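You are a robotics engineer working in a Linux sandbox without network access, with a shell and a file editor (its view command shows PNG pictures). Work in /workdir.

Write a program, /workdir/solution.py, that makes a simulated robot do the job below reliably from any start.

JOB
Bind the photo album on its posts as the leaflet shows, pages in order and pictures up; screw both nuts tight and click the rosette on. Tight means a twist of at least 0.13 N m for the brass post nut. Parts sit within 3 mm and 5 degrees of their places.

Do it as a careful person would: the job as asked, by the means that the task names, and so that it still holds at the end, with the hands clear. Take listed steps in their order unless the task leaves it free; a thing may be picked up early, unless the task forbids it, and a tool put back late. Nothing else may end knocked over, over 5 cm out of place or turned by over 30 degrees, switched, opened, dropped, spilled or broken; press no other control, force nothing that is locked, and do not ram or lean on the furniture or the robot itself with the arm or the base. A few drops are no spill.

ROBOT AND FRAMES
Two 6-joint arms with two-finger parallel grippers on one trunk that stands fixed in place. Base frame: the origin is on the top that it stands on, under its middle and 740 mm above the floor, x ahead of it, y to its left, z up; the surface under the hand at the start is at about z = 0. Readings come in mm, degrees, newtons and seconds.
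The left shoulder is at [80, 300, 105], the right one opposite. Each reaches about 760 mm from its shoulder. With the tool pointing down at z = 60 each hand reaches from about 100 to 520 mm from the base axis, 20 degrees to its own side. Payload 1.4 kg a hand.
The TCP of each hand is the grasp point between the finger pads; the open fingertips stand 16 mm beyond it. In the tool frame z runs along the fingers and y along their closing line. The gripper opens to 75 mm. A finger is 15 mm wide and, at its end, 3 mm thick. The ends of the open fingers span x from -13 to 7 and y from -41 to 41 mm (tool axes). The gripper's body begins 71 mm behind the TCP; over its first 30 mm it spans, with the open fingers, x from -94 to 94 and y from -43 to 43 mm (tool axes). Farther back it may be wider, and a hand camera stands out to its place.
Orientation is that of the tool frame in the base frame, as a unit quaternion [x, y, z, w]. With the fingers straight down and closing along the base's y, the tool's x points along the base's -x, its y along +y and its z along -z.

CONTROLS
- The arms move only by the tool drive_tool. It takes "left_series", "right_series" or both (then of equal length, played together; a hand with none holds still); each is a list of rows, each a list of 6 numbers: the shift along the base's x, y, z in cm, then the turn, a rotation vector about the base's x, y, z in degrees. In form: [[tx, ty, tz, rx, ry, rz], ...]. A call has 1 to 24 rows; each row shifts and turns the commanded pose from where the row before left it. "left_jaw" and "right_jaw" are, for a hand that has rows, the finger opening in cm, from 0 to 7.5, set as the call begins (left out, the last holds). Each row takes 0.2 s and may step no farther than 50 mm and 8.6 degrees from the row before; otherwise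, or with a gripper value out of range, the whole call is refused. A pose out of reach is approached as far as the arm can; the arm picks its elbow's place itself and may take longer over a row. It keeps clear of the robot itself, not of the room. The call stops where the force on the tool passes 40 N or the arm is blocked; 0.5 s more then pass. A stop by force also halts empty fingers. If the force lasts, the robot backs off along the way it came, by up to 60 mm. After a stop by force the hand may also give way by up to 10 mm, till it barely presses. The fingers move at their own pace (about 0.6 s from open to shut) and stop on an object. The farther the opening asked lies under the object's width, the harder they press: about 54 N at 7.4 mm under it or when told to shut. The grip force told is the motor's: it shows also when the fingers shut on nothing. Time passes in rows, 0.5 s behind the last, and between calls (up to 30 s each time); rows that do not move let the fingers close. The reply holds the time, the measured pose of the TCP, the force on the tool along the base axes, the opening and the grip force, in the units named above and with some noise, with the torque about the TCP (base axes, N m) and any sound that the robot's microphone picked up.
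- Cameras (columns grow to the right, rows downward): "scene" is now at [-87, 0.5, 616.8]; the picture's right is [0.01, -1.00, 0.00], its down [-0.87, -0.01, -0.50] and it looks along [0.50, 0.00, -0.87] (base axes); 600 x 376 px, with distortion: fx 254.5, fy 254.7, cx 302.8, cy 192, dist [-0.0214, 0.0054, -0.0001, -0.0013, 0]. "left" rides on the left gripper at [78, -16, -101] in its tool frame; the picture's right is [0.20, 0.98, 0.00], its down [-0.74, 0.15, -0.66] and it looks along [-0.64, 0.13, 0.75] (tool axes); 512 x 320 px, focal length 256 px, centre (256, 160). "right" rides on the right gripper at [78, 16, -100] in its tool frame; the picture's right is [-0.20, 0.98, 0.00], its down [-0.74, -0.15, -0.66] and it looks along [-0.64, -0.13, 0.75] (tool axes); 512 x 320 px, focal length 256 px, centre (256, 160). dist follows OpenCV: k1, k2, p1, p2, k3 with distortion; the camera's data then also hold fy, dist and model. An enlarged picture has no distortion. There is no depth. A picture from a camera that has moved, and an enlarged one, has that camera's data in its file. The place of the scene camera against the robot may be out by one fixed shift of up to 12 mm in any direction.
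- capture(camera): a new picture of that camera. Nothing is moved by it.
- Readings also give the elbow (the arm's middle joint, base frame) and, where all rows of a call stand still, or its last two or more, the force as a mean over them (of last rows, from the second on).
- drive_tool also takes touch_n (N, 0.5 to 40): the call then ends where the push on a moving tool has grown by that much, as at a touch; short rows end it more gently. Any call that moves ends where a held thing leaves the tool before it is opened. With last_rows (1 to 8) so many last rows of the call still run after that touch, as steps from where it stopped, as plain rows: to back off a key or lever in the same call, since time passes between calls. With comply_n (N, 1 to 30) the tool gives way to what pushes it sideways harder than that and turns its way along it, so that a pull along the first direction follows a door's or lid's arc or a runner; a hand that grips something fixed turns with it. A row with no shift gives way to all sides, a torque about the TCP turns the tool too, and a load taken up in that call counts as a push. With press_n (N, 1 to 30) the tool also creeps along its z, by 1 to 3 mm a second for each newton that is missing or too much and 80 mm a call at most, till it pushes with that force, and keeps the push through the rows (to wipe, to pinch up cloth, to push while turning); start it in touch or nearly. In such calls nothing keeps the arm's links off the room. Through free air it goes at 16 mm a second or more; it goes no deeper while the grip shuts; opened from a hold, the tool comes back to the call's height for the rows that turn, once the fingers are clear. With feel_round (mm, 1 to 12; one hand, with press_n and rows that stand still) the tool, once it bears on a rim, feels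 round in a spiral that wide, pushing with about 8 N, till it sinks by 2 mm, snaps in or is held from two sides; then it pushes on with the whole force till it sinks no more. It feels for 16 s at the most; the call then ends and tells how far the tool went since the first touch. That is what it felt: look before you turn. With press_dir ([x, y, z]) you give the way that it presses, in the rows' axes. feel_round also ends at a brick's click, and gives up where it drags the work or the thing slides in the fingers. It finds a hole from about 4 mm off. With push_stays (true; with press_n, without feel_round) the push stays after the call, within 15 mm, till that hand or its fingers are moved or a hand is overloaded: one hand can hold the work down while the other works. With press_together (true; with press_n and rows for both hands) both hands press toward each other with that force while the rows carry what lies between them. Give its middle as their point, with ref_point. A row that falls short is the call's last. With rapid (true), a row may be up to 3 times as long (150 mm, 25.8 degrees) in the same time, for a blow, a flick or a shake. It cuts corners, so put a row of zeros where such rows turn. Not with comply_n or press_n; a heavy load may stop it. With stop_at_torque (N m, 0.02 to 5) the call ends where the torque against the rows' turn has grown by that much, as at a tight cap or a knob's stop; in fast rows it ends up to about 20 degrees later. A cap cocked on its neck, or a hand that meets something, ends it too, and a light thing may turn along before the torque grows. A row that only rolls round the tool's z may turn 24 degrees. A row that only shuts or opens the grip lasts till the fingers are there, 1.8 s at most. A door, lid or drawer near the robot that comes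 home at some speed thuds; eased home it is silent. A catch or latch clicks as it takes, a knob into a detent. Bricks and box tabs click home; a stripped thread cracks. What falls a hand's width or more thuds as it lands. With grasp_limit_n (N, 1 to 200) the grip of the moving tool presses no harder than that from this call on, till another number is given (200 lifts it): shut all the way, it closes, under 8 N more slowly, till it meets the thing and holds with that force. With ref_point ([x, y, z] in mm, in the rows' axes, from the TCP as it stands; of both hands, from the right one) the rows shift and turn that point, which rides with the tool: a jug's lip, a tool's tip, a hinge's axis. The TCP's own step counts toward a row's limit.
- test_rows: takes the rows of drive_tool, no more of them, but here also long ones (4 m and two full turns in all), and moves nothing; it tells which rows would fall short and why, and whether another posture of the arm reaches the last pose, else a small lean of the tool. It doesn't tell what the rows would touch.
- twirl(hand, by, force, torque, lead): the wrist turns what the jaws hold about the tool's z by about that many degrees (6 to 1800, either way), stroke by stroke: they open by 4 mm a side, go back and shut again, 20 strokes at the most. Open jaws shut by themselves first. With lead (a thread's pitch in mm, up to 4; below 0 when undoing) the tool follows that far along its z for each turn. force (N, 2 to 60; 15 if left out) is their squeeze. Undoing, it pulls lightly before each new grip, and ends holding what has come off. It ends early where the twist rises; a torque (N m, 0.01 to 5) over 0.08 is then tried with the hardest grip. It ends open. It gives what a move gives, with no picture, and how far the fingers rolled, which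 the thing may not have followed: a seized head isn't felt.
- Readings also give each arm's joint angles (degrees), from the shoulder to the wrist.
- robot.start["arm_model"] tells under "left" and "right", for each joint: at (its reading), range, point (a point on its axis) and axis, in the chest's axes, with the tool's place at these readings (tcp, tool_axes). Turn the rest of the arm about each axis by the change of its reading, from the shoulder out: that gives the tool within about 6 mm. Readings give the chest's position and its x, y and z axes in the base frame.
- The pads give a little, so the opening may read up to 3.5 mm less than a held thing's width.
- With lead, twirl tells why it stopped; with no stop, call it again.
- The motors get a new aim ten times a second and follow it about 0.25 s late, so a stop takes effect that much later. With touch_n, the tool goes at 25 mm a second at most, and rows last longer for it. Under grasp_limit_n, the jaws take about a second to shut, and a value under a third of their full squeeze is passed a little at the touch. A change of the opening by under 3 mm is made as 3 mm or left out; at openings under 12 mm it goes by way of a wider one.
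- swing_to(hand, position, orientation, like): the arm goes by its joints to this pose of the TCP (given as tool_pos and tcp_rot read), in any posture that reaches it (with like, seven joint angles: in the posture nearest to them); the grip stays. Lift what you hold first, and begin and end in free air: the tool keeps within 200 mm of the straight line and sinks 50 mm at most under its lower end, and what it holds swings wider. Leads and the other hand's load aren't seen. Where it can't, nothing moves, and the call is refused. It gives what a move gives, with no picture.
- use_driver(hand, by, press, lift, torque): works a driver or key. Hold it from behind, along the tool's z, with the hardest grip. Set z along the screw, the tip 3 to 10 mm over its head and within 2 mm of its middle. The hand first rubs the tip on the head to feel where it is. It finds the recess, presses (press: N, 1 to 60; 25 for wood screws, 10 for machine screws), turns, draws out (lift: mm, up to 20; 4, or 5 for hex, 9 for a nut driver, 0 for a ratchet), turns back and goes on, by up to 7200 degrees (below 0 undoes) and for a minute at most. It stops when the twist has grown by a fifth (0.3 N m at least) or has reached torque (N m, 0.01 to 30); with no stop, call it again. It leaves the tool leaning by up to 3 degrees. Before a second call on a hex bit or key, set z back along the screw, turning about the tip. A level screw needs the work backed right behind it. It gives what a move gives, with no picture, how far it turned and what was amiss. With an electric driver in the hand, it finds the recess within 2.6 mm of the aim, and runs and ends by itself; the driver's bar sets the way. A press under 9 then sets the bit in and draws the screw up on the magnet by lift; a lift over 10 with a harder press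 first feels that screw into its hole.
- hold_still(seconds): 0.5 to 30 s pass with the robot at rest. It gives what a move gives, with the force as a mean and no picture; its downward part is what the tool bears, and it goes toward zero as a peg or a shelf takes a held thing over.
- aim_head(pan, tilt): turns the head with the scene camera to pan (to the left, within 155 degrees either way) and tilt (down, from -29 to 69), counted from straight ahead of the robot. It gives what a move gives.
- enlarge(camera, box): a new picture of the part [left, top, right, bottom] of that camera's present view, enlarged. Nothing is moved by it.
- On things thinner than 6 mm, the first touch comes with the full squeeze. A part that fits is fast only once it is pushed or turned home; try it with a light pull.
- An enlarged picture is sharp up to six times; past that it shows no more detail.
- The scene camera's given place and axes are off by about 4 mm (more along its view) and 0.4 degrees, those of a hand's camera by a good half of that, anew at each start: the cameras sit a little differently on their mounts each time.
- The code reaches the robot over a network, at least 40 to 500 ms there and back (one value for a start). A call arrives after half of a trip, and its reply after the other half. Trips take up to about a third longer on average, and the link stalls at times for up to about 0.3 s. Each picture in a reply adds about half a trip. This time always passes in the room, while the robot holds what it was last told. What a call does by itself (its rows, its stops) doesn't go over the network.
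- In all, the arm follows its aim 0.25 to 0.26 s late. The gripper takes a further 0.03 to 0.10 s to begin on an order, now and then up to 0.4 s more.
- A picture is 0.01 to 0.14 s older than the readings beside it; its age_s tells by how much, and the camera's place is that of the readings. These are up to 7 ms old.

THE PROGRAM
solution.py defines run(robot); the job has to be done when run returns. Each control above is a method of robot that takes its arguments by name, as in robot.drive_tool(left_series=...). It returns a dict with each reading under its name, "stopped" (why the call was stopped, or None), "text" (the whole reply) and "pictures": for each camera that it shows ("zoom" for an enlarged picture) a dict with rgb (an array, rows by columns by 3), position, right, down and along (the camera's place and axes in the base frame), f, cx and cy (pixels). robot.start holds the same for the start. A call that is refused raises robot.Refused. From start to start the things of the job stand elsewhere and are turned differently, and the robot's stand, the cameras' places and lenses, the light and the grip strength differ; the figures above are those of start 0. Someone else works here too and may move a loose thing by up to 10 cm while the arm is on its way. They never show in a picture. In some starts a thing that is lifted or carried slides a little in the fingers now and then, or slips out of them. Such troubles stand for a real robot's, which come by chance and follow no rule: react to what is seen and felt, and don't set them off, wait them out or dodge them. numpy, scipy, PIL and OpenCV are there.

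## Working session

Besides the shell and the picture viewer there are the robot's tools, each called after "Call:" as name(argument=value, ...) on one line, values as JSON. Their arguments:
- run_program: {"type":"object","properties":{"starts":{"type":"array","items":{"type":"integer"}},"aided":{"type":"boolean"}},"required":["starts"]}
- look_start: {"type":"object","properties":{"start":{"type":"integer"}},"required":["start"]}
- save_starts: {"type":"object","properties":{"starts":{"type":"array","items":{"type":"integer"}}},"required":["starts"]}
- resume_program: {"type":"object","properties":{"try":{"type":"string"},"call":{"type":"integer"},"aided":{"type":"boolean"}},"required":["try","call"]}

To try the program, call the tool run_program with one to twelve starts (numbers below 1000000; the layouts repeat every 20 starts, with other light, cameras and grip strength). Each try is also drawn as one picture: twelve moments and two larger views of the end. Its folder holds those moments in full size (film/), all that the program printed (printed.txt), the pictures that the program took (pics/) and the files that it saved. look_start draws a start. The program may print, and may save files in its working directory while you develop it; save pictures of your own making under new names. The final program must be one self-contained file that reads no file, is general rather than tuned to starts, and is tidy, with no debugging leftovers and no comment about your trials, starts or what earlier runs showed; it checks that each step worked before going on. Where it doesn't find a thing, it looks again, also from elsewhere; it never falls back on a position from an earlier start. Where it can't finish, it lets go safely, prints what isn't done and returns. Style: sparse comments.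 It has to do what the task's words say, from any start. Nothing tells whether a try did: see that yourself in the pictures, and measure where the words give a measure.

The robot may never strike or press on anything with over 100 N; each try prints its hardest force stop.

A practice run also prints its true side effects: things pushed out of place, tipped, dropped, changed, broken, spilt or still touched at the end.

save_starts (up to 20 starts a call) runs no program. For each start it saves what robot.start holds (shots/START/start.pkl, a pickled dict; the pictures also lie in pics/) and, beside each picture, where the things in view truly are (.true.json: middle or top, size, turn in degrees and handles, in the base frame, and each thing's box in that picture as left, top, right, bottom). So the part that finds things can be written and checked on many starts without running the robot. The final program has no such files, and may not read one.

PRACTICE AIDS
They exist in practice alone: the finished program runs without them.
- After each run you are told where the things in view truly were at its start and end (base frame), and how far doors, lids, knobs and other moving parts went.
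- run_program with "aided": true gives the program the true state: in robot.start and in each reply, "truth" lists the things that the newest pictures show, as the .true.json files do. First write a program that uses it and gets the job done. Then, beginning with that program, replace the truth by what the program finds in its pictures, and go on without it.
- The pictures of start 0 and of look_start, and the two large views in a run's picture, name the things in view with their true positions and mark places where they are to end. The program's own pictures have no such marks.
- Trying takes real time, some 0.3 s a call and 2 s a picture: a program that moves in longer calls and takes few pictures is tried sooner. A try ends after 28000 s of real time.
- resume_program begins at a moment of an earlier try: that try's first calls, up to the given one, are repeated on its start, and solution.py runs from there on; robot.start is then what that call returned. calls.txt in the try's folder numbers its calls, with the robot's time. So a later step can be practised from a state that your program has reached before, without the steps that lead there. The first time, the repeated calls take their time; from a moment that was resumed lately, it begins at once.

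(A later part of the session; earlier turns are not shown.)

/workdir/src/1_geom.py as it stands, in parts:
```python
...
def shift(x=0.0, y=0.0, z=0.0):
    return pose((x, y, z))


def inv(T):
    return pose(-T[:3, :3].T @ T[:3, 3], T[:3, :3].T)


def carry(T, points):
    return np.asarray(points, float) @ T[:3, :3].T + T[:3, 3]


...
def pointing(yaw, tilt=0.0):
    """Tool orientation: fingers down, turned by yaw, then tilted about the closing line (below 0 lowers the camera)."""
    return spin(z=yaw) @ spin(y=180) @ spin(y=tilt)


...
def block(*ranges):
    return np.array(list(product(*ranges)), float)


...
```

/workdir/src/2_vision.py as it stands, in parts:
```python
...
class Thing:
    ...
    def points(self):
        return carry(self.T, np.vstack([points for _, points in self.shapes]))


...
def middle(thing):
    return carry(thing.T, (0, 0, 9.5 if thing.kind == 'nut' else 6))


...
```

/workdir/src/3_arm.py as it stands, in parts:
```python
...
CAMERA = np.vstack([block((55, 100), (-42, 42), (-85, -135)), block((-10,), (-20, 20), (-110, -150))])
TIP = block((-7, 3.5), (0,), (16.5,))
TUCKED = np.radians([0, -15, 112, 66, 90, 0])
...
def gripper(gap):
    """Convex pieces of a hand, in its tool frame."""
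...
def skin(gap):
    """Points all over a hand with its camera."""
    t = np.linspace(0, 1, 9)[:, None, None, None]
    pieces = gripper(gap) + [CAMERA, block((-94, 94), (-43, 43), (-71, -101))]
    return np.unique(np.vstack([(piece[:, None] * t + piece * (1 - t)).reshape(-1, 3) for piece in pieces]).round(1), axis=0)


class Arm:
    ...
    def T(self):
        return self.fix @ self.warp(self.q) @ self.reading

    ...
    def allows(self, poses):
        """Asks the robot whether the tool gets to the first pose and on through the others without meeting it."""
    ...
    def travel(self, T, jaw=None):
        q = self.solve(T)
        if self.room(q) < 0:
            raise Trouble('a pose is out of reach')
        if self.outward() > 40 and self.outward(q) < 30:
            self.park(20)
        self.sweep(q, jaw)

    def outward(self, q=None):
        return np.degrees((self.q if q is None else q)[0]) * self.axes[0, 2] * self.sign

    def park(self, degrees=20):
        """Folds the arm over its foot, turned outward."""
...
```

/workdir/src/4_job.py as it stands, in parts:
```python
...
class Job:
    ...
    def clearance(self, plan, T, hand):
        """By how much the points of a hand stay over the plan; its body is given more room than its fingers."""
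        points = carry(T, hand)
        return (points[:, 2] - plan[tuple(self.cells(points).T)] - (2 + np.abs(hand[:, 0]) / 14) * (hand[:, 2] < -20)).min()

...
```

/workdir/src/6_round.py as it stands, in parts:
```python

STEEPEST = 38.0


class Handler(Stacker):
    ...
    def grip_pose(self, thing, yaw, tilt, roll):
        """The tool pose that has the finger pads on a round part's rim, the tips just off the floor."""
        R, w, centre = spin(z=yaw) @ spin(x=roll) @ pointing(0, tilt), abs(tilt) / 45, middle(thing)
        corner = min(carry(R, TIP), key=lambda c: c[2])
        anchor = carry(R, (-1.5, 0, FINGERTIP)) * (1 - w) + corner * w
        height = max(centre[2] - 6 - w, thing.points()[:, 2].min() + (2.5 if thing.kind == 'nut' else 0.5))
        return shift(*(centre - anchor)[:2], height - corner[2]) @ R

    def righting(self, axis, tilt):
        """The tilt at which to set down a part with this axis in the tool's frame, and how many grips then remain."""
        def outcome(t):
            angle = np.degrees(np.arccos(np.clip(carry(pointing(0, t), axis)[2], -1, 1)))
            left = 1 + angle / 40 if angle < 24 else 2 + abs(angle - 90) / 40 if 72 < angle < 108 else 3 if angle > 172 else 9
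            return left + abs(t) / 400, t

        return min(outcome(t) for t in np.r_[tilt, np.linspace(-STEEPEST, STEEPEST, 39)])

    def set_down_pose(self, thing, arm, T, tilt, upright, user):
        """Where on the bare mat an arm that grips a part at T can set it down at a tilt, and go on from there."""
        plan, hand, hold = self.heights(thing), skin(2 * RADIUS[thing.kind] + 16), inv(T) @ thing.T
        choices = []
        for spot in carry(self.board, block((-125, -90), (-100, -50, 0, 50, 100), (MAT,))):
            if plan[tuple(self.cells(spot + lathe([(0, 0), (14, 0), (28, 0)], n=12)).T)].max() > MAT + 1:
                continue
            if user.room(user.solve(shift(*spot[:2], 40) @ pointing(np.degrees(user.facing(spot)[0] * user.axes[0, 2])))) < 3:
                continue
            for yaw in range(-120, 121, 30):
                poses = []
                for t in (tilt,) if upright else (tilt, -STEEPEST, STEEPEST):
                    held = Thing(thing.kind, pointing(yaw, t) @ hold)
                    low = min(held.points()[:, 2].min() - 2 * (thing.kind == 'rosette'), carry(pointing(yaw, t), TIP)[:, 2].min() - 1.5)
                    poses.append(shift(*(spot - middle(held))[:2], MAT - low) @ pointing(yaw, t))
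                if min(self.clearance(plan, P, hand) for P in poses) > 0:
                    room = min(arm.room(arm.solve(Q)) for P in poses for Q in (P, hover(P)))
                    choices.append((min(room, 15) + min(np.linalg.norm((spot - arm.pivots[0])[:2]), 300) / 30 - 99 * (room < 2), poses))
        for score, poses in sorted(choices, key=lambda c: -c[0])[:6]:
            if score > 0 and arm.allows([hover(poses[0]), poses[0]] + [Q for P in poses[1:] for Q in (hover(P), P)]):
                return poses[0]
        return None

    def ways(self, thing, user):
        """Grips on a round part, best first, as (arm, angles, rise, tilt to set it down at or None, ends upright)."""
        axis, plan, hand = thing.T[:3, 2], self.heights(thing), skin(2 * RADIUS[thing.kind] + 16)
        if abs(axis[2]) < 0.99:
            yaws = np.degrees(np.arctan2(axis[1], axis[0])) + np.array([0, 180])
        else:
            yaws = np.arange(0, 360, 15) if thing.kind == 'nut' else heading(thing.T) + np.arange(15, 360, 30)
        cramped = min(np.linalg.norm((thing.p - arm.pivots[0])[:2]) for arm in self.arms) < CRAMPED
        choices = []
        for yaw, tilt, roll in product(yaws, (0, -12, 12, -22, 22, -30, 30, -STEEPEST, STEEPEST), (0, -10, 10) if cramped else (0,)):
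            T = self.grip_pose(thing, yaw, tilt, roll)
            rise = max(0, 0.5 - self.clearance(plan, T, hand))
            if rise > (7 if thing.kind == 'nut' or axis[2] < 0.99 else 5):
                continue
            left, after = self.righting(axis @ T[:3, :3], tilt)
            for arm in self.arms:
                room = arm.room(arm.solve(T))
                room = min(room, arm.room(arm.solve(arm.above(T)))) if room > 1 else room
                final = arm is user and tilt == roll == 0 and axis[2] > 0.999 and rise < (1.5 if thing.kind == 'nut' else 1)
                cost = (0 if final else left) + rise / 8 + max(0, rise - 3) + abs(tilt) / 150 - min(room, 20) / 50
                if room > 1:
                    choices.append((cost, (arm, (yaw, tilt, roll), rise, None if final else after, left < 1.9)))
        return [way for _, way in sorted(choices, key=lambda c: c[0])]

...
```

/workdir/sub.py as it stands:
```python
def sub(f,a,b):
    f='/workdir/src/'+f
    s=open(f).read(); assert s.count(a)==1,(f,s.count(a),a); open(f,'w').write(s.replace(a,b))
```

```bash
cd /workdir; cat src/7_fit.py src/9_run.py; cat src/1_geom.py
```

```text
SNUG, TIGHT, FIRM = 0.1, 0.13, 0.28


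class Binder(Handler):
    """Screws the nuts down and clicks the rosette on. Places 0 and 1 are the posts, place 2 is the stud."""

    def target(self, k):
        if k < 2:
            return carry(self.posts.T, (*POSTS[k], POST_TOP))
        return carry(self.stack[-1].T, (*STUD, thickness('cover') + STUD_HEIGHT))

    def over(self, k, yaw, height):
        """The upright tool pose that has the held part's underside that high over a post or the stud."""
        R = pointing(yaw)
        return shift(*(self.target(k) + height * UP - carry(R, self.hold[:3, 3]))) @ R

    def anchor(self, arm, others=()):
        """Corrects a hand's pose by its own view of the cover; gives the view, or None."""
        cover = self.stack[-1]
        view = arm.look(np.vstack([around(cover, 3), carry(arm.T, block((-25, 25), (-25, 25), (0, 25)))]))
        for nut in self.fitted:
            view.hide(nut.points(), 2)
        fit = Fit([view], [cover, *others], {view.camera: spread((3, 3, 2), 0.3)}, (5, 2, 1, 1))
        DBG.log('   anchor', between(arm.T @ arm.seat(), view.camera.T) * DEG, fit.count())  #dbg
        if not fit.holds(hits=45, share=0.27):
            return None
        arm.fix = view.camera.T @ inv(arm.T @ arm.seat()) @ arm.fix
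        return view

    def from_side(self, arm, points):
        view = self.other(arm).look(points, 6)
        view.camera = self.eye
        arm.mask(view)
        return view

    def track_round(self, arm, thing, k):
        """Measures the held part against the album with both hands' cameras."""
        for reach in (2.5, 4, 6):
            own, point = self.anchor(arm), self.target(k)
            thing.T = arm.T @ self.hold
            if own is not None:
                side = self.from_side(arm, np.vstack([around(thing, 12), point]))
                side.hide(point + lathe([(3, 0), (3, -12)], n=8), 1)
                fit = Fit([own, side], [thing], {thing: spread(2, 2 if k < 2 else 0.3)}, (reach, 2, 1, 1))
                DBG.log('   track', between(arm.T @ self.hold, thing.T) * DEG, fit.count(thing, own), fit.count(thing, side), 'in hand', carry(inv(arm.T), middle(thing)), 'miss', thing.p - point, 'lean', lean(thing.T), arm.force)  #dbg
                if all(fit.holds(thing, view, 8, 0.25) for view in (own, side)):
                    self.hold = inv(arm.T) @ thing.T
                    return thing.p - point
            arm.rest()
        raise Trouble(f'the {thing.kind} is not seen in the fingers')

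    def aside(self, arm, yaw):
        """A pose to wait at, out of the watching cameras' way."""
        T = shift(*self.target(2)[:2] + (0, 170 * arm.sign), HOVER)
        return max((arm.within_reach(T @ pointing(yaw + a)) for a in (0, 20, 40, 60)), key=lambda P: min(2.5, arm.room(arm.solve(P))))

    def put_on(self, arm, thing, k, depth):
        """Lines the held part up over a post or the stud and slides it on that far."""
        yaw = max((-105, -90, -120, -135, -75), key=lambda a: min(4, *(arm.room(arm.solve(self.over(k, a, h))) for h in (0, 16))))
        arm.travel(self.aside(arm, yaw))
        self.watch(self.other(arm))
        self.sight_posts(arm)
        arm.travel(hover(self.over(k, yaw, 0)))
        self.placer = arm
        pushes = 0
        for i in range(24):
            miss = self.track_round(arm, thing, k)
            if miss[2] < -depth:
                return
            if miss[2] < 4 and np.linalg.norm(miss[:2]) < (0.7 + 0.04 * i if miss[2] > -1.5 else 2) and pushes < 4:
                pushes, gain, height = pushes + 1, 0.5, min(miss[2], 1) - 3.5
            else:
                pushes, gain, height = 0, 0.8, 2.5
            arm.slide(between(arm.T, self.over(k, yaw, height)) * [gain, gain, 1, 1, 1, 0], pace=4)
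        raise Trouble(f'the {thing.kind} does not go on')

    def at_post(self, arm, k, yaw):
        """The tool pose that has the pads on a nut on post k, leaning outward if the arm's reach asks for that."""
        top = self.target(k)
        across = np.cross(unit((top - arm.pivots[0]) * [1, 1, 0]), UP)
        for angle in np.radians(np.arange(0, 10, 0.5)):
            T = pose(top, turn(across * angle)) @ pointing(yaw) @ shift(2, 0, -11.5 if k < 2 else -14)
            if arm.room(arm.solve(T)) > 2.5:
                break
        return T

    def arc(self, arm, k, end, step):
        start = end + (heading(arm.T) - end) % 360 - 180
        start -= 360 * round((start - self.yaw_to(arm, k)) / 360)
        return [self.at_post(arm, k, yaw) for yaw in np.linspace(start, end, int(abs(end - start) / step) + 2)]

    def yaw_to(self, arm, k):
        return np.degrees(arm.facing(self.target(k))[0] * arm.axes[0, 2])

    def depth(self, arm, thing, k):
        """How far a part's underside is below the tip of its post or stud; 0 if it isn't seen there."""
        tip = self.target(k)
        view = self.from_side(arm, tip + block(*[(-25, 25)] * 3))
        thing.T = shift(*(tip - thing.p)[:2]) @ thing.T
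        play, across = spread((0.3, 0.3, 3), 0.2), unit(np.cross(UP, tip - view.camera.p))
        play[:3, :3] += 4 * np.outer(across, across)
        fit = Fit([view], [thing], {thing: play}, (5, 2, 1))
        DBG.log('depth', thing.p - tip, fit.count(), DBG.truth(self.robot, thing.kind))  #dbg
        return (tip[2] - thing.p[2]) * fit.holds(hits=15, share=0.2)

    def regrip(self, arm, nut, k, yaw, squeeze, look=False):
        arm.trace(self.arc(arm, k, yaw, 23), rapid=True)
        for _ in range(2):
            if look:
                self.anchor(arm, [nut])
            if apart(arm.T, self.at_post(arm, k, yaw))[0] > 1.5:
                arm.move(self.at_post(arm, k, yaw), within=1.5)
            arm.jaw(0, grasp_limit_n=squeeze)
            DBG.log('regrip', between(self.at_post(arm, k, yaw), arm.T) * DEG, arm.gap, arm.force)  #dbg
            if abs(arm.gap + 1 - 2 * RADIUS['nut']) < 3:
                return
            arm.jaw(40)
            look = True
        raise Trouble('the fingers do not find the nut on its post')

    def wind(self, arm, k, yaw, torque, drop):
        """Turns the gripped nut clockwise to that yaw or till the twist reaches the torque, and lets go."""
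        fast = torque <= SNUG
        poses = self.arc(arm, k, yaw, 15 if fast else 3)
        poses = [shift(z=-drop * i / len(poses)) @ T for i, T in enumerate(poses)]
        stop = arm.trace(poses, catch_up=False, rapid=fast, stop_at_torque=torque)['stopped'] or ''
        DBG.log('wind', torque, stop[:60], heading(arm.T) % 360 - 180, between(poses[-1], arm.T)[:3], arm.gap, arm.force, arm.twist)  #dbg
        arm.jaw(40)
        return stop

    def tighten(self, arm, nut, k):
        """Short pulls under the hardest grip, till two of them meet the torque. A weak grip slips before FIRM."""
        ahead, met = self.yaw_to(arm, k), 0
        for torque in (FIRM,) * 5 + (TIGHT + 0.05,) * 3:
            self.regrip(arm, nut, k, ahead + 70, 200, True)
            met += 'torque' in self.wind(arm, k, ahead + 40, torque, 0)
            if met == 2:
                return True
        return False

    def screw(self, arm, nut, k):
        """Runs a nut down in long strokes under a light grip and tightens it."""
        ahead, drop = self.yaw_to(arm, k), 1.0
        arm.jaw(40)
        for stroke in range(32):
            self.regrip(arm, nut, k, ahead + 95, 25, stroke == 0)
            if self.wind(arm, k, ahead - 95, SNUG, drop) and self.tighten(arm, nut, k):
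                break
            if stroke % 3 == 2:
                drop = 3.0 if 0 < self.depth(arm, nut, k) < 7 else 1.0
        else:
            raise Trouble('a nut does not come tight')
        arm.move(arm.within_reach(shift(z=24) @ arm.T))
        if self.depth(arm, nut, k) < 9:
            raise Trouble('a nut is tight but not down on the cover')

    def resume(self, arm, kind, k):
        """The part that an earlier go has left on a post or the stud, with the open fingers round it; or None."""
        T = self.at_post(arm, k, self.yaw_to(arm, k) - 60)
        arm.travel(self.aside(arm, self.yaw_to(arm, k) - 60), 45)
        self.watch(self.other(arm))
        self.sight_posts(arm)
        for depth in (6, 10):
            thing = Thing(kind, shift(*self.target(k) - depth * UP))
            if self.depth(arm, thing, k) > 2:
                arm.travel(arm.above(T))
                self.anchor(arm, [thing])
                arm.move(T, within=1.5)
                return thing
        return None

    def mount(self, kind, k):
        """Gets a round part on its post or stud with the nearer arm, and leaves the hand there."""
        arm = self.nearer()
        thing = self.resume(arm, kind, k) if self.placer and not arm.load else None
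        if thing is None:
            thing = arm.load or self.fetch(kind, arm)
            DBG.save(self)  #dbg
            self.put_on(arm, thing, k, 5 if k < 2 else 3.5)
        return arm, thing

    def fit_nut(self, k):
        arm, nut = self.mount('nut', k)
        self.screw(arm, nut, k)
        self.fitted.append(nut)

    def click_on(self):
        """Presses the rosette on its stud a little harder each time, till it snaps."""
        arm, rosette = self.mount('rosette', 2)
        if not (arm.load or arm.grip(rosette, 2 * RADIUS['rosette'])):
            raise Trouble('the fingers do not find the rosette on its stud')
        aim = arm.T[2, 3]
        for _ in range(16):
            reply, aim = arm.slide(np.r_[0, 0, -2, 0, 0, 0], pace=2), aim - 2
            DBG.log('press', arm.T[:3, 3], lean(arm.T), arm.force)  #dbg
            snapped = 'snap' in str(reply.get('heard'))
            if snapped or reply['stopped'] or arm.force[2] > 34:
                break
        if not reply['stopped']:
            arm.slide(np.r_[0, 0, max(0, arm.T[2, 3] - aim - 3), 0, 0, 0], pace=4)
        arm.release()
        arm.slide(np.r_[0, 0, 25, 0, 0, 0])
        if self.depth(arm, rosette, 2) < (4.5 if snapped else 6.6):
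            raise Trouble('the rosette has not clicked on')
        self.fitted.append(rosette)

    def engaged(self, arm):
        """Whether the round part in a hand is on its post or stud, so that a pull would lift the album."""
        if not arm.load or arm.load.kind not in RADIUS:
            return False
        miss = (arm.T @ self.hold)[:3, 3] - self.target(len(self.fitted))
        return np.linalg.norm(miss[:2]) < 3 and miss[2] < -2.5

    def lift_clear(self, arm):
        arm.rest()
        if self.engaged(arm) or (not arm.load and arm.gap < 60):
            arm.release()
        arm.rise()

    def fold_away(self, arm):
        if arm.load:
            arm.put_back()
            self.placer = None
        arm.park()

    def recover(self, keep):
        """Gets both hands clear. Unless it is to be kept for another go, a held part goes back to where it lay."""
        arms = sorted(self.arms, key=lambda a: (bool(a.load), -np.linalg.norm(a.T[:3, 3] - (self.posts.p if self.posts else 0))))
        for action, arm in product((self.lift_clear, self.fold_away), arms):
            try:
                if action == self.lift_clear or not (keep and arm.load):
                    action(arm)
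            except (Trouble, self.robot.Refused) as trouble:
                print(f'While clearing the {arm.side} hand: {trouble}.')

    def work(self):
        steps = [('finding the album', self.survey), ('finding the small parts', self.scan)]
        steps += [(f'calibrating the {arm.side} arm', self.calibrate, arm) for arm in self.arms]
        steps += [(f'the {kind} part', self.add, kind) for kind in LEAFLET]
        steps += [('the first nut', self.fit_nut, 0), ('the second nut', self.fit_nut, 1), ('the rosette', self.click_on)]
        failures = 0
        while self.done < len(steps) and failures < 6:
            DBG.save(self)  #dbg
            name, step, *arguments = steps[self.done]
            try:
                step(*arguments)
                self.done, failures, self.disturbed, self.placer = self.done + 1, 0, False, None
            except (Trouble, self.robot.Refused) as trouble:
                print(f'Trouble with {name}: {trouble}.')
                DBG.log('TROUBLE', traceback.format_exc()[-600:])  #dbg
                failures, self.disturbed = failures + 1, True
                self.recover(keep=failures % 2)
        self.recover(keep=False)
        print('Not done: ' + ', '.join(step[0] for step in steps[self.done:]) + '.' if self.done < len(steps) else 'The album is bound.')


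def run(robot):
    job = DBG.load(robot)  #dbg
    if job: return job.work()  #dbg
    Binder(robot).work()
"""Binds the photo album: threads pages, spacers and cover on the posts, screws both nuts down, clicks the rosette on.

Lengths are in mm, poses are 4 x 4 matrices in the base frame. A flat part's origin is the middle of its
underside, with x toward its holes; a round part's origin is the middle of its underside, with z as its axis.
"""
from functools import lru_cache
from itertools import product

import cv2
import numpy as np
from scipy.spatial.transform import Rotation

LEAFLET = ['blue', 'spacer', 'yellow', 'spacer', 'pink', 'spacer', 'green', 'spacer', 'orange', 'spacer', 'cover']
TABLE, MAT, RAILS = 0.0, 9.0, 19.0
POSTS = np.array([[20.0, -50.0], [20.0, 50.0]])
POST_TOP, SHOULDER = 56.0, 44.5
STUD, STUD_HEIGHT = np.array([-7.0, 0.0]), 6.0
FINGERTIP = 16.0
UP = np.array([0.0, 0.0, 1.0])


class Trouble(Exception):
    pass


def unit(v):
    return v / (np.linalg.norm(v, axis=-1, keepdims=True) + 1e-12)


def turn(vector):
    return cv2.Rodrigues(np.asarray(vector, float))[0]


def turn_of(R):
    return Rotation.from_matrix(R[:3, :3]).as_rotvec()


def pose(p=(0, 0, 0), R=np.eye(3)):
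    T = np.eye(4)
    T[:3, :3], T[:3, 3] = R, p
    return T


def spin(x=0.0, y=0.0, z=0.0):
    return pose(R=turn(np.radians([x, y, z])))


def shift(x=0.0, y=0.0, z=0.0):
    return pose((x, y, z))


def inv(T):
    return pose(-T[:3, :3].T @ T[:3, 3], T[:3, :3].T)


def carry(T, points):
    return np.asarray(points, float) @ T[:3, :3].T + T[:3, 3]


def nudge(T, d):
    """Shifts a pose by d[:3] and turns it about its own origin by d[3:], both in base axes."""
    return pose(T[:3, 3] + d[:3], turn(d[3:]) @ T[:3, :3])


def between(A, B):
    return np.r_[B[:3, 3] - A[:3, 3], turn_of(B[:3, :3] @ A[:3, :3].T)]


def apart(A, B):
    d = between(A, B)
    return np.linalg.norm(d[:3]), np.degrees(np.linalg.norm(d[3:]))


def heading(T):
    return np.degrees(np.arctan2(T[1, 0], T[0, 0]))


def lean(T):
    return np.degrees(np.arccos(np.clip(T[2, 2], -1, 1)))


def level(T):
    return shift(*T[:3, 3]) @ spin(z=heading(T))


def pointing(yaw, tilt=0.0):
    """Tool orientation: fingers down, turned by yaw, then tilted about the closing line (below 0 lowers the camera)."""
    return spin(z=yaw) @ spin(y=180) @ spin(y=tilt)


def spread(mm, degrees):
    """Covariance of a pose from its standard deviations."""
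    return np.diag(np.r_[np.ones(3) * mm, np.radians(np.ones(3) * degrees)] ** 2)


def block(*ranges):
    return np.array(list(product(*ranges)), float)


def lathe(profile, at=(0, 0), n=32):
    a = np.arange(n) * 2 * np.pi / n
    return np.vstack([np.c_[at[0] + r * np.cos(a), at[1] + r * np.sin(a), np.full(n, z)] for r, z in profile])
```

```bash
cd /workdir; cat src/5_flat.py; cat build.py; cat /tmp/ld.py; cat sub.py
```

```text
class Stacker(Job):
    """Threads the flat parts on the posts. The scene camera and the idle hand's camera guide each one in."""

    def seat_height(self):
        return thickness('back') + sum(thickness(t.kind) for t in self.stack)

    def place(self, kind, z):
        """The pose of a part with its holes on the posts, its underside z above that of the back cover."""
        return self.posts.T @ shift(20.0 * (kind == 'spacer'), 0, z)

    def footing(self, kind):
        """How low the fingertips may go beside the next part: to the back cover's nest, the stack, or a photo."""
        return max(RAILS - MAT, self.seat_height() + 4 * (kind == 'spacer'))

    def grip_across(self, thing, plan, yaw, tilt, roll, offset):
        """A grip across a flat part's width that goes as deep as its surroundings allow: cost, pose on it, opening."""
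        R, width, choices = spin(y=roll) @ pointing(yaw, tilt), 2 * half_width(thing.kind), []
        depth = min(4, SHOULDER - 3 - self.footing(thing.kind)) + abs(roll) * width / 200
        tips = carry(R, TIP)
        G = shift(-tips[:, 0].mean(), offset - tips[:, 1].mean(), -depth - tips[:, 2].min()) @ R
        for spare in (20, 10):
            opening = min(75, width + spare)
            rise = max(0, 0.5 - self.clearance(plan, thing.T @ G, skin(opening)))
            cost = rise / 2 + 3 * max(0, rise - 5) + 20 / spare + abs(tilt) * (0.1 if tilt < 0 else 0.3) + abs(offset) * 0.15 + abs(roll)
            choices.append((cost, shift(z=min(rise, depth + 1)) @ G, opening))
        return min(choices, key=lambda c: c[0])

    def plan_flat(self, thing):
        """The best grip with which an arm can both take a flat part and thread it, as (arm, pose on it, opening)."""
        album = [self.place(thing.kind, z) for z in (POST_TOP + 16, self.seat_height() + 6)]
        plan, choices = self.heights(thing), []
        offsets = (0, -12, 12, -22, 22) + (() if thing.kind == 'spacer' else (-34, 34, -46, 46))
        ways = block((90, -90), (0, -10, -20, -28, 10, 20), (0, -5, 5), offsets)
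        for cost, G, opening, yaw in sorted((self.grip_across(thing, plan, *way) + (way[0],) for way in ways), key=lambda c: c[0]):
            for arm in self.arms:
                score, room, q = cost + 2 * (yaw * arm.sign > 0) - 0.005 * arm.sign * thing.p[1], 8.0, None
                best = min((c[0] for c in choices), default=np.inf)
                for T in [thing.T, shift(z=24) @ thing.T] + album:
                    if room >= 1 and score - room < best:
                        q = arm.solve(T @ G, q)
                        room = min(room, arm.room(q))
                if room >= 1 and score - room < best:
                    choices.append((score - room, arm, G, opening))
        if not choices:
            raise Trouble(f'the {thing.kind} part cannot be gripped where it lies')
        DBG.log('grips', thing.kind, choices[-1][1].side, choices[-1][0], choices[-1][2][:3, 3], heading(choices[-1][2]), 180 - lean(choices[-1][2]), choices[-1][3])  #dbg
        return choices[-1][1:]

    def lookout(self, arm):
        """A pose from which an arm's camera has the posts in sight from its own side."""
        middle = carry(self.posts.T, (20, 0, POST_TOP - 10))
        for azimuth, elevation, distance in ((110, 25, 400), (120, 23, 400), (125, 22, 380), (125, 22, 350), (135, 21, 350), (130, 21, 320)):
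            T = arm.aimed(middle, arm.sign * azimuth, elevation, distance)
            if arm.room(arm.solve(T)) > 3:
                return T
        raise Trouble(f'the {arm.side} hand cannot watch the posts')

    def watch(self, arm):
        T = self.lookout(arm)
        if apart(arm.T, T)[0] > 20:
            arm.travel(T, 75)
            arm.rest()
            self.locate(arm, arm.look())
            self.eye = Thing('camera', arm.T @ arm.seat())

    def make_way(self, arm, point):
        """Keeps the idle arm clear of work at a point: at its lookout if that is far enough, else folded away."""
        if np.linalg.norm((self.lookout(arm)[:3, 3] - point)[:2]) > 300:
            self.watch(arm)
        else:
            arm.park()

    def stereo(self, holder, points):
        watcher = self.other(holder)
        views = [self.head.look(points), watcher.look(points, 6)]
        views[1].camera = self.eye
        for view in views:
            holder.mask(view)
        return views

    def sight_posts(self, holder):
        """Ties the watching camera to the scene camera by the album. Hidden tips are told from the top part's holes."""
        watcher = self.other(holder)
        self.eye = Thing('camera', watcher.T @ watcher.seat())
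        top = self.stack[-1] if self.stack else self.back
        views = self.stereo(holder, carry(self.posts.T, block((-32, 32), (-80, 80), (top.p[2] - MAT, POST_TOP + 10))))
        for view in views:
            for nut in (t for t in self.fitted + self.rounds if t.kind == 'nut'):
                view.hide(nut.points(), 2)
        Fit(views, [top, self.posts], {self.eye: spread(3, 0.3), top: spread((1, 1, 1), 0.3), self.posts: spread((1, 1, 0.005), (0.005, 0.005, 0.5))}, (4, 2))
        fit = Fit(views, [top, self.posts], {self.eye: spread(2, 0.1), top: spread(2, 1), self.posts: spread((1, 1, 0.005), (0.005, 0.005, 0.5))}, (1.5, 1, 1))
        DBG.log('posts', self.posts.p, heading(self.posts.T), [fit.count(self.posts, v) for v in views], 'top', between(self.place(top.kind, 0), top.T) * DEG, [fit.count(top, v) for v in views])  #dbg
        if not all(fit.holds(self.posts, view, 12, 0.4) for view in views):
            if not all(fit.holds(top, view, 60, 0.35) for view in views):
                raise Trouble('the album is not in sight')
            self.posts.T = shift(z=self.posts.p[2] - top.p[2]) @ level(top.T) @ inv(self.place(top.kind, 0)) @ self.posts.T

    def refind(self, arm, thing):
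        """Measures a loose flat part with the hand's camera, and with the scene camera too if it is off its rails."""
        view = arm.look()
        self.locate(arm, view, thing)
        was = thing.T  #dbg
        if thing.astray:
            above = self.head.look(around(thing, 12))
            arm.mask(above)
            Fit([view, above], [thing], {thing: spread(5, 5)}, (6, 3, 1.5))
        fit = Fit([view], [thing], {thing: spread((3, 3, 1), (0.3, 0.3, 2))}, (6, 3, 1.5, 1))
        DBG.log('refind', thing.kind, between(was, thing.T) * DEG, fit.count(), fit.edges[0].holes)  #dbg
        if not fit.holds(hits=50, share=0.5):
            raise Trouble(f'the {thing.kind} part has moved')

    def pick(self, thing):
        kind = thing.kind
        for _ in range(1 + thing.astray):
            arm, G, opening = self.plan_flat(thing)
            high = arm.within_reach(shift(z=max(20, MAT + POST_TOP + 16 - thing.p[2])) @ thing.T @ G)
            self.make_way(self.other(arm), thing.p)
            arm.travel(high, opening)
            self.refind(arm, thing)
        arm.move(shift(z=18) @ thing.T @ G)
        self.refind(arm, thing)
        arm.move(thing.T @ G, pace=8, within=1.2)
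        DBG.log('at grip', between(thing.T @ G, arm.T) * DEG, arm.force)  #dbg
        if apart(arm.T, thing.T @ G)[0] > 5:
            raise Trouble(f'the fingers do not get round the {kind} part')
        if not arm.grip(thing, 2 * half_width(kind)):
            arm.jaw(opening)
            raise Trouble(f'the grip missed the {kind} part')
        if thing in self.loose:
            self.loose.remove(thing)
            self.berth = thing.T
        self.hold = inv(arm.T) @ thing.T
        arm.source = self.berth @ inv(self.hold)
        arm.slide(np.r_[0, 0, 20, 0, 0, 0], pace=10)
        arm.move(high, pace=20)
        return arm

    def in_hand(self, arm, thing):
        view = arm.look()
        thing.T = arm.T @ self.hold
        fit = Fit([view], [thing], {thing: spread(3, 3)}, (6, 3, 1.5, 1))
        DBG.log('in hand', between(arm.T @ self.hold, thing.T) * DEG, fit.count(), arm.gap)  #dbg
        if not fit.holds(hits=40, share=0.45):
            raise Trouble(f'the {thing.kind} part is askew in the fingers')
        self.hold = inv(arm.T) @ thing.T

    def track(self, arm, thing, rough):
        """Measures the held part with both watching cameras, and corrects the hand's pose by it."""
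        for _ in range(3):
            thing.T = arm.T @ self.hold
            views = self.stereo(arm, around(thing, 8))
            fit = Fit(views, [thing], {thing: spread(3, 2)}, (5, 2.5, 1.2, 1) if rough else (2.5, 1.2, 1))
            DBG.log('   track', between(arm.T @ self.hold, thing.T) * DEG, [fit.count(thing, v) for v in views], 'sd', np.sqrt(np.diag(fit.covariance(thing))) * DEG)  #dbg
            if all(fit.holds(thing, view, *((15, 0.12) if rough else (30, 0.4))) for view in views) and fit.holds(hits=70, share=0.33):
                arm.fix = thing.T @ inv(arm.T @ self.hold) @ arm.fix
                return
            arm.rest()
            rough = True
        raise Trouble(f'the {thing.kind} part is not seen in the fingers')

    def misses(self, thing):
        """Each hole's place against its post's tip."""
        local = carry(inv(self.posts.T) @ thing.T, np.c_[holes(thing.kind), np.zeros(2)])
        return local - np.c_[POSTS, [POST_TOP] * 2]

    def insert(self, arm, thing):
        """Lines the holes up over the tips and lowers the part in measured steps till the fingers are at the stack.
        It sways past the shoulders under the threads. Where it catches it is lifted a little and centred again."""
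        aim, stride, tolerance, catches = None, 99, 0.9, 0
        for _ in range(60):
            self.track(arm, thing, abs(stride) > 8)
            miss = self.misses(thing)
            off, z = np.linalg.norm(miss[:, :2], axis=1).max(), miss[:, 2] + POST_TOP
            tips = carry(inv(self.hold), fingertips(arm.gap))[:, 2].min()
            floor = min(self.footing(thing.kind) + 2 - min(tips, 0), SHOULDER - 4.5)
            lag = 0 if aim is None or z.min() > POST_TOP + 0.5 else z.mean() - aim
            caught, on, past = lag > 2.2, z.max() < POST_TOP - 1.5, z.max() < SHOULDER - (1.8 if catches < 6 else -1)
            DBG.log('miss', miss.ravel(), lean(thing.T), arm.force, 'sent', (aim or 0) - POST_TOP, 'floor', floor - POST_TOP, 'CAUGHT' * int(caught))  #dbg
            if past and (caught or z.mean() <= floor + 2.2):
                return arm.slide(np.r_[0, 0, lag * caught, 0, 0, 0])
            aim, gain, sway = None, 0.8, 0
            if caught:
                catches, stride = catches + 1, lag + 3.5
            elif off < (2 if on else tolerance) and z.max() < POST_TOP + 4.5 and np.ptp(z) < 3:
                if past:
                    aim = max(floor, z.mean() - 15)
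                elif z.max() < POST_TOP - 3.8:
                    aim, sway = SHOULDER - 4.5, 2.0
                else:
                    aim, sway = min(z.mean(), POST_TOP + 1) - 6, 1.5 * (catches > 0)
                gain, stride = 0.6, aim - z.mean()
            else:
                height = z.mean() if on else POST_TOP + (6 if off > 2 or z.max() > POST_TOP + 10 else 2.5)
                gain, tolerance, stride = 1.0 if off > 2 else 0.8, min(tolerance + 0.1, 1.5), height - z.mean()
            d = between(arm.T, self.place(thing.kind, z.mean()) @ inv(self.hold)) * [gain, gain, 1, 0.9, 0.9, gain] + np.r_[0, 0, stride, 0, 0, 0]
            if sway:
                arm.sway(d, sway, catches)
            else:
                arm.slide(d, pace=3 if abs(stride) < 8 else 5)
            if catches > 9:
                break
        raise Trouble(f'the {thing.kind} part does not go on the posts')

    def beside(self, arm, T):
        return arm.within_reach(shift(0, 150 * arm.sign, self.posts.p[2] + POST_TOP + 35 - T[2, 3]) @ T)

    def thread(self, arm, thing):
        ready = self.place(thing.kind, POST_TOP + 16)
        arm.move(self.beside(arm, ready @ inv(self.hold)), pace=30)
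        self.watch(self.other(arm))
        self.in_hand(arm, thing)
        self.sight_posts(arm)
        arm.move(ready @ inv(self.hold), pace=25)
        self.insert(arm, thing)
        arm.release()
        arm.move(shift(z=self.posts.p[2] + POST_TOP + 18 - thing.p[2]) @ arm.T)

    def hanging(self, arm, kind):
        """The next part as both watching cameras see it on the posts, or None."""
        views = self.stereo(arm, carry(self.posts.T, block((-32, 32), (-80, 80), (0, POST_TOP + 10))))
        best, most = None, 0
        for z in np.arange(self.seat_height(), POST_TOP, 6):
            thing = Thing(kind, self.place(kind, z))
            fit = Fit(views, [thing], {thing: spread((1, 1, 3), (2, 1 if kind == 'spacer' else 4, 0.5))}, (4, 2, 1))
            DBG.log('hanging', z - self.seat_height(), between(self.place(kind, self.seat_height()), thing.T) * DEG, [fit.count(thing, v) for v in views])  #dbg
            fits = fit.holds(thing, views[0], 50, 0.4) and fit.holds(hits=max(110, most), share=0.45)
            if fits and np.abs(self.misses(thing)[:, :2]).max() < 4.5 and views[0].shows(thing):
                best, most = thing, fit.count()[0]
        return best

    def nearer(self):
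        return min(self.arms, key=lambda a: np.linalg.norm(a.pivots[0] - self.posts.p))

    def tamp(self, thing):
        """Wipes a part that hangs on the posts to and fro with the shut fingertips, so that it centres and sinks."""
        arm, miss = self.nearer(), self.misses(thing)
        z = miss[:, 2] + POST_TOP
        self.watch(self.other(arm))
        y = np.clip(10 * (z[1] - z[0]), -20, 20)
        T = self.posts.T @ shift(21.5, y, z.max() + thickness(thing.kind) + 5) @ pointing(-90 * arm.sign, -10) @ shift(2, 0, -FINGERTIP)
        arm.travel(arm.above(T), 0)
        self.locate(arm, arm.look())
        arm.move(T, within=1.5)
        toward = unit(-miss.mean(0) * [1, 1, 0])
        way = np.vstack([np.outer([0, 0, 0, 2, 4, 6, 4, 2, 0, -2, -4, -2], toward), np.outer([0, 2, 4, 2, 0, -2, -4, -2, 0], np.cross(UP, toward))])
        arm.follow(np.c_[way, 0 * way], press_n=3, press_dir=[0, 0, -1])
        DBG.log('tamp', between(T, arm.T) * DEG, arm.force)  #dbg
        arm.slide(np.r_[0, 0, 25, 0, 0, 0])
        arm.rise()
        return arm

    def seated(self, arm, kind):
        """Tells whether the next part is on the stack. One that hangs on the posts is pushed down or threaded anew."""
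        for attempt in range(5):
            arm.travel(self.beside(arm, self.posts.T @ pointing(-90 * arm.sign)), 75)
            self.watch(self.other(arm))
            thing = self.hanging(arm, kind)
            if thing is None:
                return False
            height = self.misses(thing)[:, 2].max() + POST_TOP
            if height - self.seat_height() < 2.8:
                thing.T = self.place(kind, self.seat_height())
                self.stack.append(thing)
                return True
            if attempt % 2 and height > SHOULDER - 2 and lean(thing.T) < 8:
                self.placer = arm = self.pick(thing)
                self.thread(arm, thing)
            else:
                self.placer = arm = self.tamp(thing)
        raise Trouble(f'the {kind} part sticks on the posts')

    def next_part(self, kind):
        known = [t for t in self.loose if t.kind == kind]
        if not known:
            raise Trouble(f'no {kind} part is to be seen')
        return min(known, key=lambda t: (not t.astray, t.p[0]))

    def add(self, kind):
        arm = next((arm for arm in self.arms if arm.load), None)
        if arm is None and self.disturbed:
            if self.placer and self.seated(self.placer, kind):
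                return
            self.review()
        self.placer = arm = arm or self.pick(self.next_part(kind))
        self.thread(arm, arm.load)
        if not self.seated(arm, kind):
            raise Trouble(f'the {kind} part is not on the posts')
import sys,glob,re
final='final' in sys.argv
src=''.join(open(f).read() for f in sorted(glob.glob('/workdir/src/[0-9]_*.py')))
if final:
    src=''.join(l for l in src.splitlines(True) if '#dbg' not in l)
else:
    res=[a for a in sys.argv[1:] if ':' in a]
    for a in sys.argv[1:]:
        if a.endswith('.py'): src+='\n\n'+open(a).read()
    src+='\nRESUME = %r\n'%((f"/workdir/runs/{res[0].split(':')[0]}",int(res[0].split(':')[1])) if res else None,)
    src+=open('/workdir/src/dev.py').read()
open('/workdir/solution.py','w').write(src)
compile(src,'solution.py','exec')
import pickle,numpy as np
def load(run,n):
    G={'__name__':'sol'};exec(compile(open('/workdir/solution.py').read(),'solution.py','exec'),G)
    class R:
        calls=[]
        class Refused(Exception):pass
    G['RESUME']=(f'/workdir/runs/{run}',n)
    job=G['DBG'].load(R())
    return G,job
def sub(f,a,b):
    f='/workdir/src/'+f
    s=open(f).read(); assert s.count(a)==1,(f,s.count(a),a); open(f,'w').write(s.replace(a,b))
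```

```bash
cd /workdir; cp -r src /tmp/src_bak5; cat > /tmp/e1.py <<'EOF'
from sub import sub
sub('3_arm.py', """TIP = block(""", """FLANKS = block((-96, -60), (-43, 43), (-51, -101)), np.vstack([block((55,), (-42, 42), (-85, -135)), block((98,), (-42, 42), (-106, -135))])
TIP = block(""")
sub('3_arm.py', """    pieces = gripper(gap) + [CAMERA, block((-94, 94), (-43, 43), (-71, -101))]
""", """    pieces = gripper(gap) + list(FLANKS)
""")
sub('3_arm.py', """        if self.outward() > 40 and self.outward(q) < 30:
            self.park(20)
""", """        if (self.outward() > 40 and self.outward(q) < 30) or (self.load and not self.allows([T])):
            self.park(20)
""")
sub('4_job.py', "(2 + np.abs(hand[:, 0]) / 14)", "(2 + np.abs(hand[:, 0]) / 20)")
sub('6_round.py', """STEEPEST = 38.0
""", """GRIP_TILTS, DROP_TILTS = (0, -12, 12, -22, 22, -30, 30, -40, -48), np.arange(-56, 41, 2)
""")
sub('6_round.py', "abs(tilt) / 45, middle(thing)", "min(1, abs(tilt) / 45), middle(thing)")
sub('6_round.py', '''    def righting(self, axis, tilt):
        """The tilt at which to set down a part with this axis in the tool's frame, and how many grips then remain."""
        def outcome(t):
            angle = np.degrees(np.arccos(np.clip(carry(pointing(0, t), axis)[2], -1, 1)))
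            left = 1 + angle / 40 if angle < 24 else 2 + abs(angle - 90) / 40 if 72 < angle < 108 else 3 if angle > 172 else 9
            return left + abs(t) / 400, t

        return min(outcome(t) for t in np.r_[tilt, np.linspace(-STEEPEST, STEEPEST, 39)])
''', '''    def righting(self, held):
        """For a part given in the tool's frame: how many grips remain at best, and the tilt to set it down at for that."""
        ups = np.array([pointing(0, t)[2, :3] for t in DROP_TILTS])
        angle = np.degrees(np.arccos(np.clip(ups @ held.T[:3, 2], -1, 1)))
        free = (ups @ np.vstack(FLANKS).T).min(1) > (ups @ np.vstack([held.points(), TIP]).T).min(1) + 6
        on_edge = np.abs(angle - 90) < (18 if held.kind == 'nut' else 10)
        left = np.select([~free, angle < 24, on_edge, angle > 172], [9, 1 + angle / 40, 2 + np.abs(angle - 90) / 40, 3], 9)
        return min(zip(left + np.abs(DROP_TILTS) / 400, DROP_TILTS))
''')
sub('6_round.py', "(tilt, -STEEPEST, STEEPEST):", "(tilt, -40, 30):")
sub('6_round.py', "(0, -12, 12, -22, 22, -30, 30, -STEEPEST, STEEPEST)", "GRIP_TILTS")
sub('6_round.py', "left, after = self.righting(axis @ T[:3, :3], tilt)", "left, after = self.righting(Thing(thing.kind, inv(shift(z=rise) @ T) @ thing.T))")
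EOF
PYTHONPATH=/workdir python3 /tmp/e1.py && python3 build.py && sed -n 1,135p src/2_vision.py
```

```text
# Colours as (log red/green, log blue/green), relative to the grey mat.
HUES = dict(blue=(-0.36, 0.37), yellow=(0.19, -0.78), pink=(0.6, 0.25), green=(-0.48, -0.43), orange=(0.54, -0.6),
            cover=(-0.5, 0.03), back=(-0.5, 0.03), spacer=(0.27, -0.39), posts=(0.26, -0.8), nut=(0.28, -0.95),
            rosette=(1.05, 0.05))
RADIUS = dict(nut=10.4, rosette=13.8)
PAGES = ('blue', 'yellow', 'pink', 'green', 'orange')
PHOTO = ((-25, 9), (-67, 67))
LABELS = [((-18, 0), (22, 66)), ((-18, 0), (-66, -22))]


def half_width(kind):
    return 8.0 if kind == 'spacer' else 28.0


def thickness(kind):
    return dict(spacer=4.0, cover=5.0, back=5.0, nut=14.0, rosette=12.0).get(kind, 3.0)


def holes(kind):
    return POSTS - [20.0 * (kind == 'spacer'), 0]


def shapes(kind):
    """Convex pieces whose outlines show in a picture: the 'body', an 'inlay' of other colour, or a 'hole'."""
    if kind == 'posts':
        tip = [(2.4, POST_TOP - 10), (2.4, POST_TOP - 1.5), (1.4, POST_TOP)]
        return [('tip', lathe(tip, at, 16)) for at in POSTS]
    if kind == 'nut':
        return [('body', lathe([(10.25, 5), (10.25, 13.2), (9.5, 14)])), ('body', lathe([(6, 0), (6, 5)])), ('hole', lathe([(2.7, 14)], n=16))]
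    if kind == 'rosette':
        return [('body', lathe([(14.1, 2), (14.1, 9), (11, 12)], n=12))]
    w, t = half_width(kind), thickness(kind)
    out = [('body', block((-w, w), (-75, 75), (0, t)))]
    if kind != 'back':
        out += [('hole', lathe([(3.1, t)], at, 24)) for at in holes(kind)]
    if kind in PAGES:
        out.append(('inlay', block(*PHOTO, (t, t + 4))))
    if kind == 'cover':
        out += [('inlay', block(*label, (t,))) for label in LABELS]
    return out


def chroma(rgb):
    log = np.log(np.maximum(rgb, 0) + 6)
    return np.stack([log[..., 0] - log[..., 1], log[..., 2] - log[..., 1]], -1)


def likeness(colours, kind, pale=1.0):
    """0 to 1: how well chroma values fit a kind's hue, with more room in saturation than in tint."""
    hue, richest = np.array(HUES[kind]), 1.75 if kind == 'spacer' else 2.1
    size = np.linalg.norm(hue)
    along = colours @ hue / size ** 2
    across = colours @ np.array([-hue[1], hue[0]]) / size / (0.05 + 0.2 * size)
    return np.clip((along / pale - 0.35) / 0.35, 0, 1) * np.clip((richest - along) / 0.5, 0, 1) * np.exp(-0.5 * across ** 2)


class Thing:
    def __init__(self, kind, T):
        self.kind, self.T = kind, T
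        self.shapes = shapes(kind) if kind in HUES else []
        self.views, self.astray = [], False

    @property
    def p(self):
        return self.T[:3, 3]

    def points(self):
        return carry(self.T, np.vstack([points for _, points in self.shapes]))


class View:
    """A picture. Its camera is a Thing that several views may share."""

    def __init__(self, picture, camera, cast):
        self.rgb = picture['rgb'].astype(np.float32)
        self.f, self.centre = picture['f'], np.array([picture['cx'], picture['cy']], float)
        self.camera, self.cast = camera, cast
        self.size = np.array(self.rgb.shape[1::-1])
        self.clear = np.ones(self.rgb.shape[:2], np.float32)

    def project(self, points):
        q = (points - self.camera.p) @ self.camera.T[:3, :3]
        return q[..., :2] / np.maximum(q[..., 2:], 1) * self.f + self.centre - 0.5, q[..., 2]

    def on_plane(self, uv, z):
        ray = self.camera.T[:3, :3] @ np.r_[(np.asarray(uv) + 0.5 - self.centre) / self.f, 1]
        return self.camera.p + ray * (z - self.camera.p[2]) / min(ray[2], -1e-3)

    def sample(self, image, uv):
        grid = uv.reshape(len(uv), -1, 2).astype(np.float32)
        return cv2.remap(image, grid, None, cv2.INTER_LINEAR).reshape(uv.shape[:-1] + image.shape[2:])

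    def sees(self, points):
        uv, depth = self.project(np.atleast_2d(points))
        return (self.sample(self.clear, uv) > 0.99) & (depth > 15)

    def hide(self, points, margin=3):
        uv, depth = self.project(points)
        if depth.max() > 10:
            hull = cv2.convexHull(np.clip(uv, -8000, 8000).round().astype(np.int32))
            cv2.fillConvexPoly(self.clear, hull, 0)
            cv2.polylines(self.clear, [hull], True, 0, 2 * margin)

    def colours(self, rgb):
        return chroma(rgb) - self.cast

    def margin(self, thing):
        """The colours along a flat part's top by its holes, as far as they are in sight."""
        w = half_width(thing.kind)
        X = carry(thing.T, block((w - 12, w - 8, w - 4), np.linspace(-70, 70, 15), (thickness(thing.kind),)))
        return self.colours(self.sample(self.rgb, self.project(X)[0]))[self.sees(X)]

    def sheen(self, thing):
        """How much of its saturation a flat part's top keeps; seen at a slant it pales."""
        colours, hue = self.margin(thing), np.array(HUES[thing.kind])
        return 1.0 if len(colours) < 6 else float(np.clip(np.percentile(colours @ hue, 35) / (hue @ hue), 0.3, 1))

    def shows(self, thing):
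        """Whether a flat part's own colour is seen where it is thought to be."""
        like = likeness(self.margin(thing), thing.kind, self.sheen(thing))
        DBG.log('   shows', thing.kind, len(like), like.sum() / max(1, len(like)))  #dbg
        return like.sum() > 0.45 * max(len(like), 6)

    def backdrop(self, kind, centre):
        """How pale a round part may be taken to be, given what surrounds it; its sides mirror that."""
        uv = self.project(centre + carry(pose(R=self.camera.T[:3, :3]), lathe([(RADIUS[kind] + 8, 0)])))[0]
        hue = np.array(HUES[kind])
        along = self.colours(self.sample(self.rgb, uv)) @ hue / (hue @ hue)
        return 0.42 + 1.8 * np.clip(np.percentile(along, 75), 0, 0.3)

    def plan(self, xs, ys, z):
        """The picture laid flat on a level plane (rows along x, columns along y), and where it is valid."""
        uv, depth = self.project(np.stack([*np.meshgrid(xs, ys, indexing='ij'), np.full((len(xs), len(ys)), z)], -1))
```

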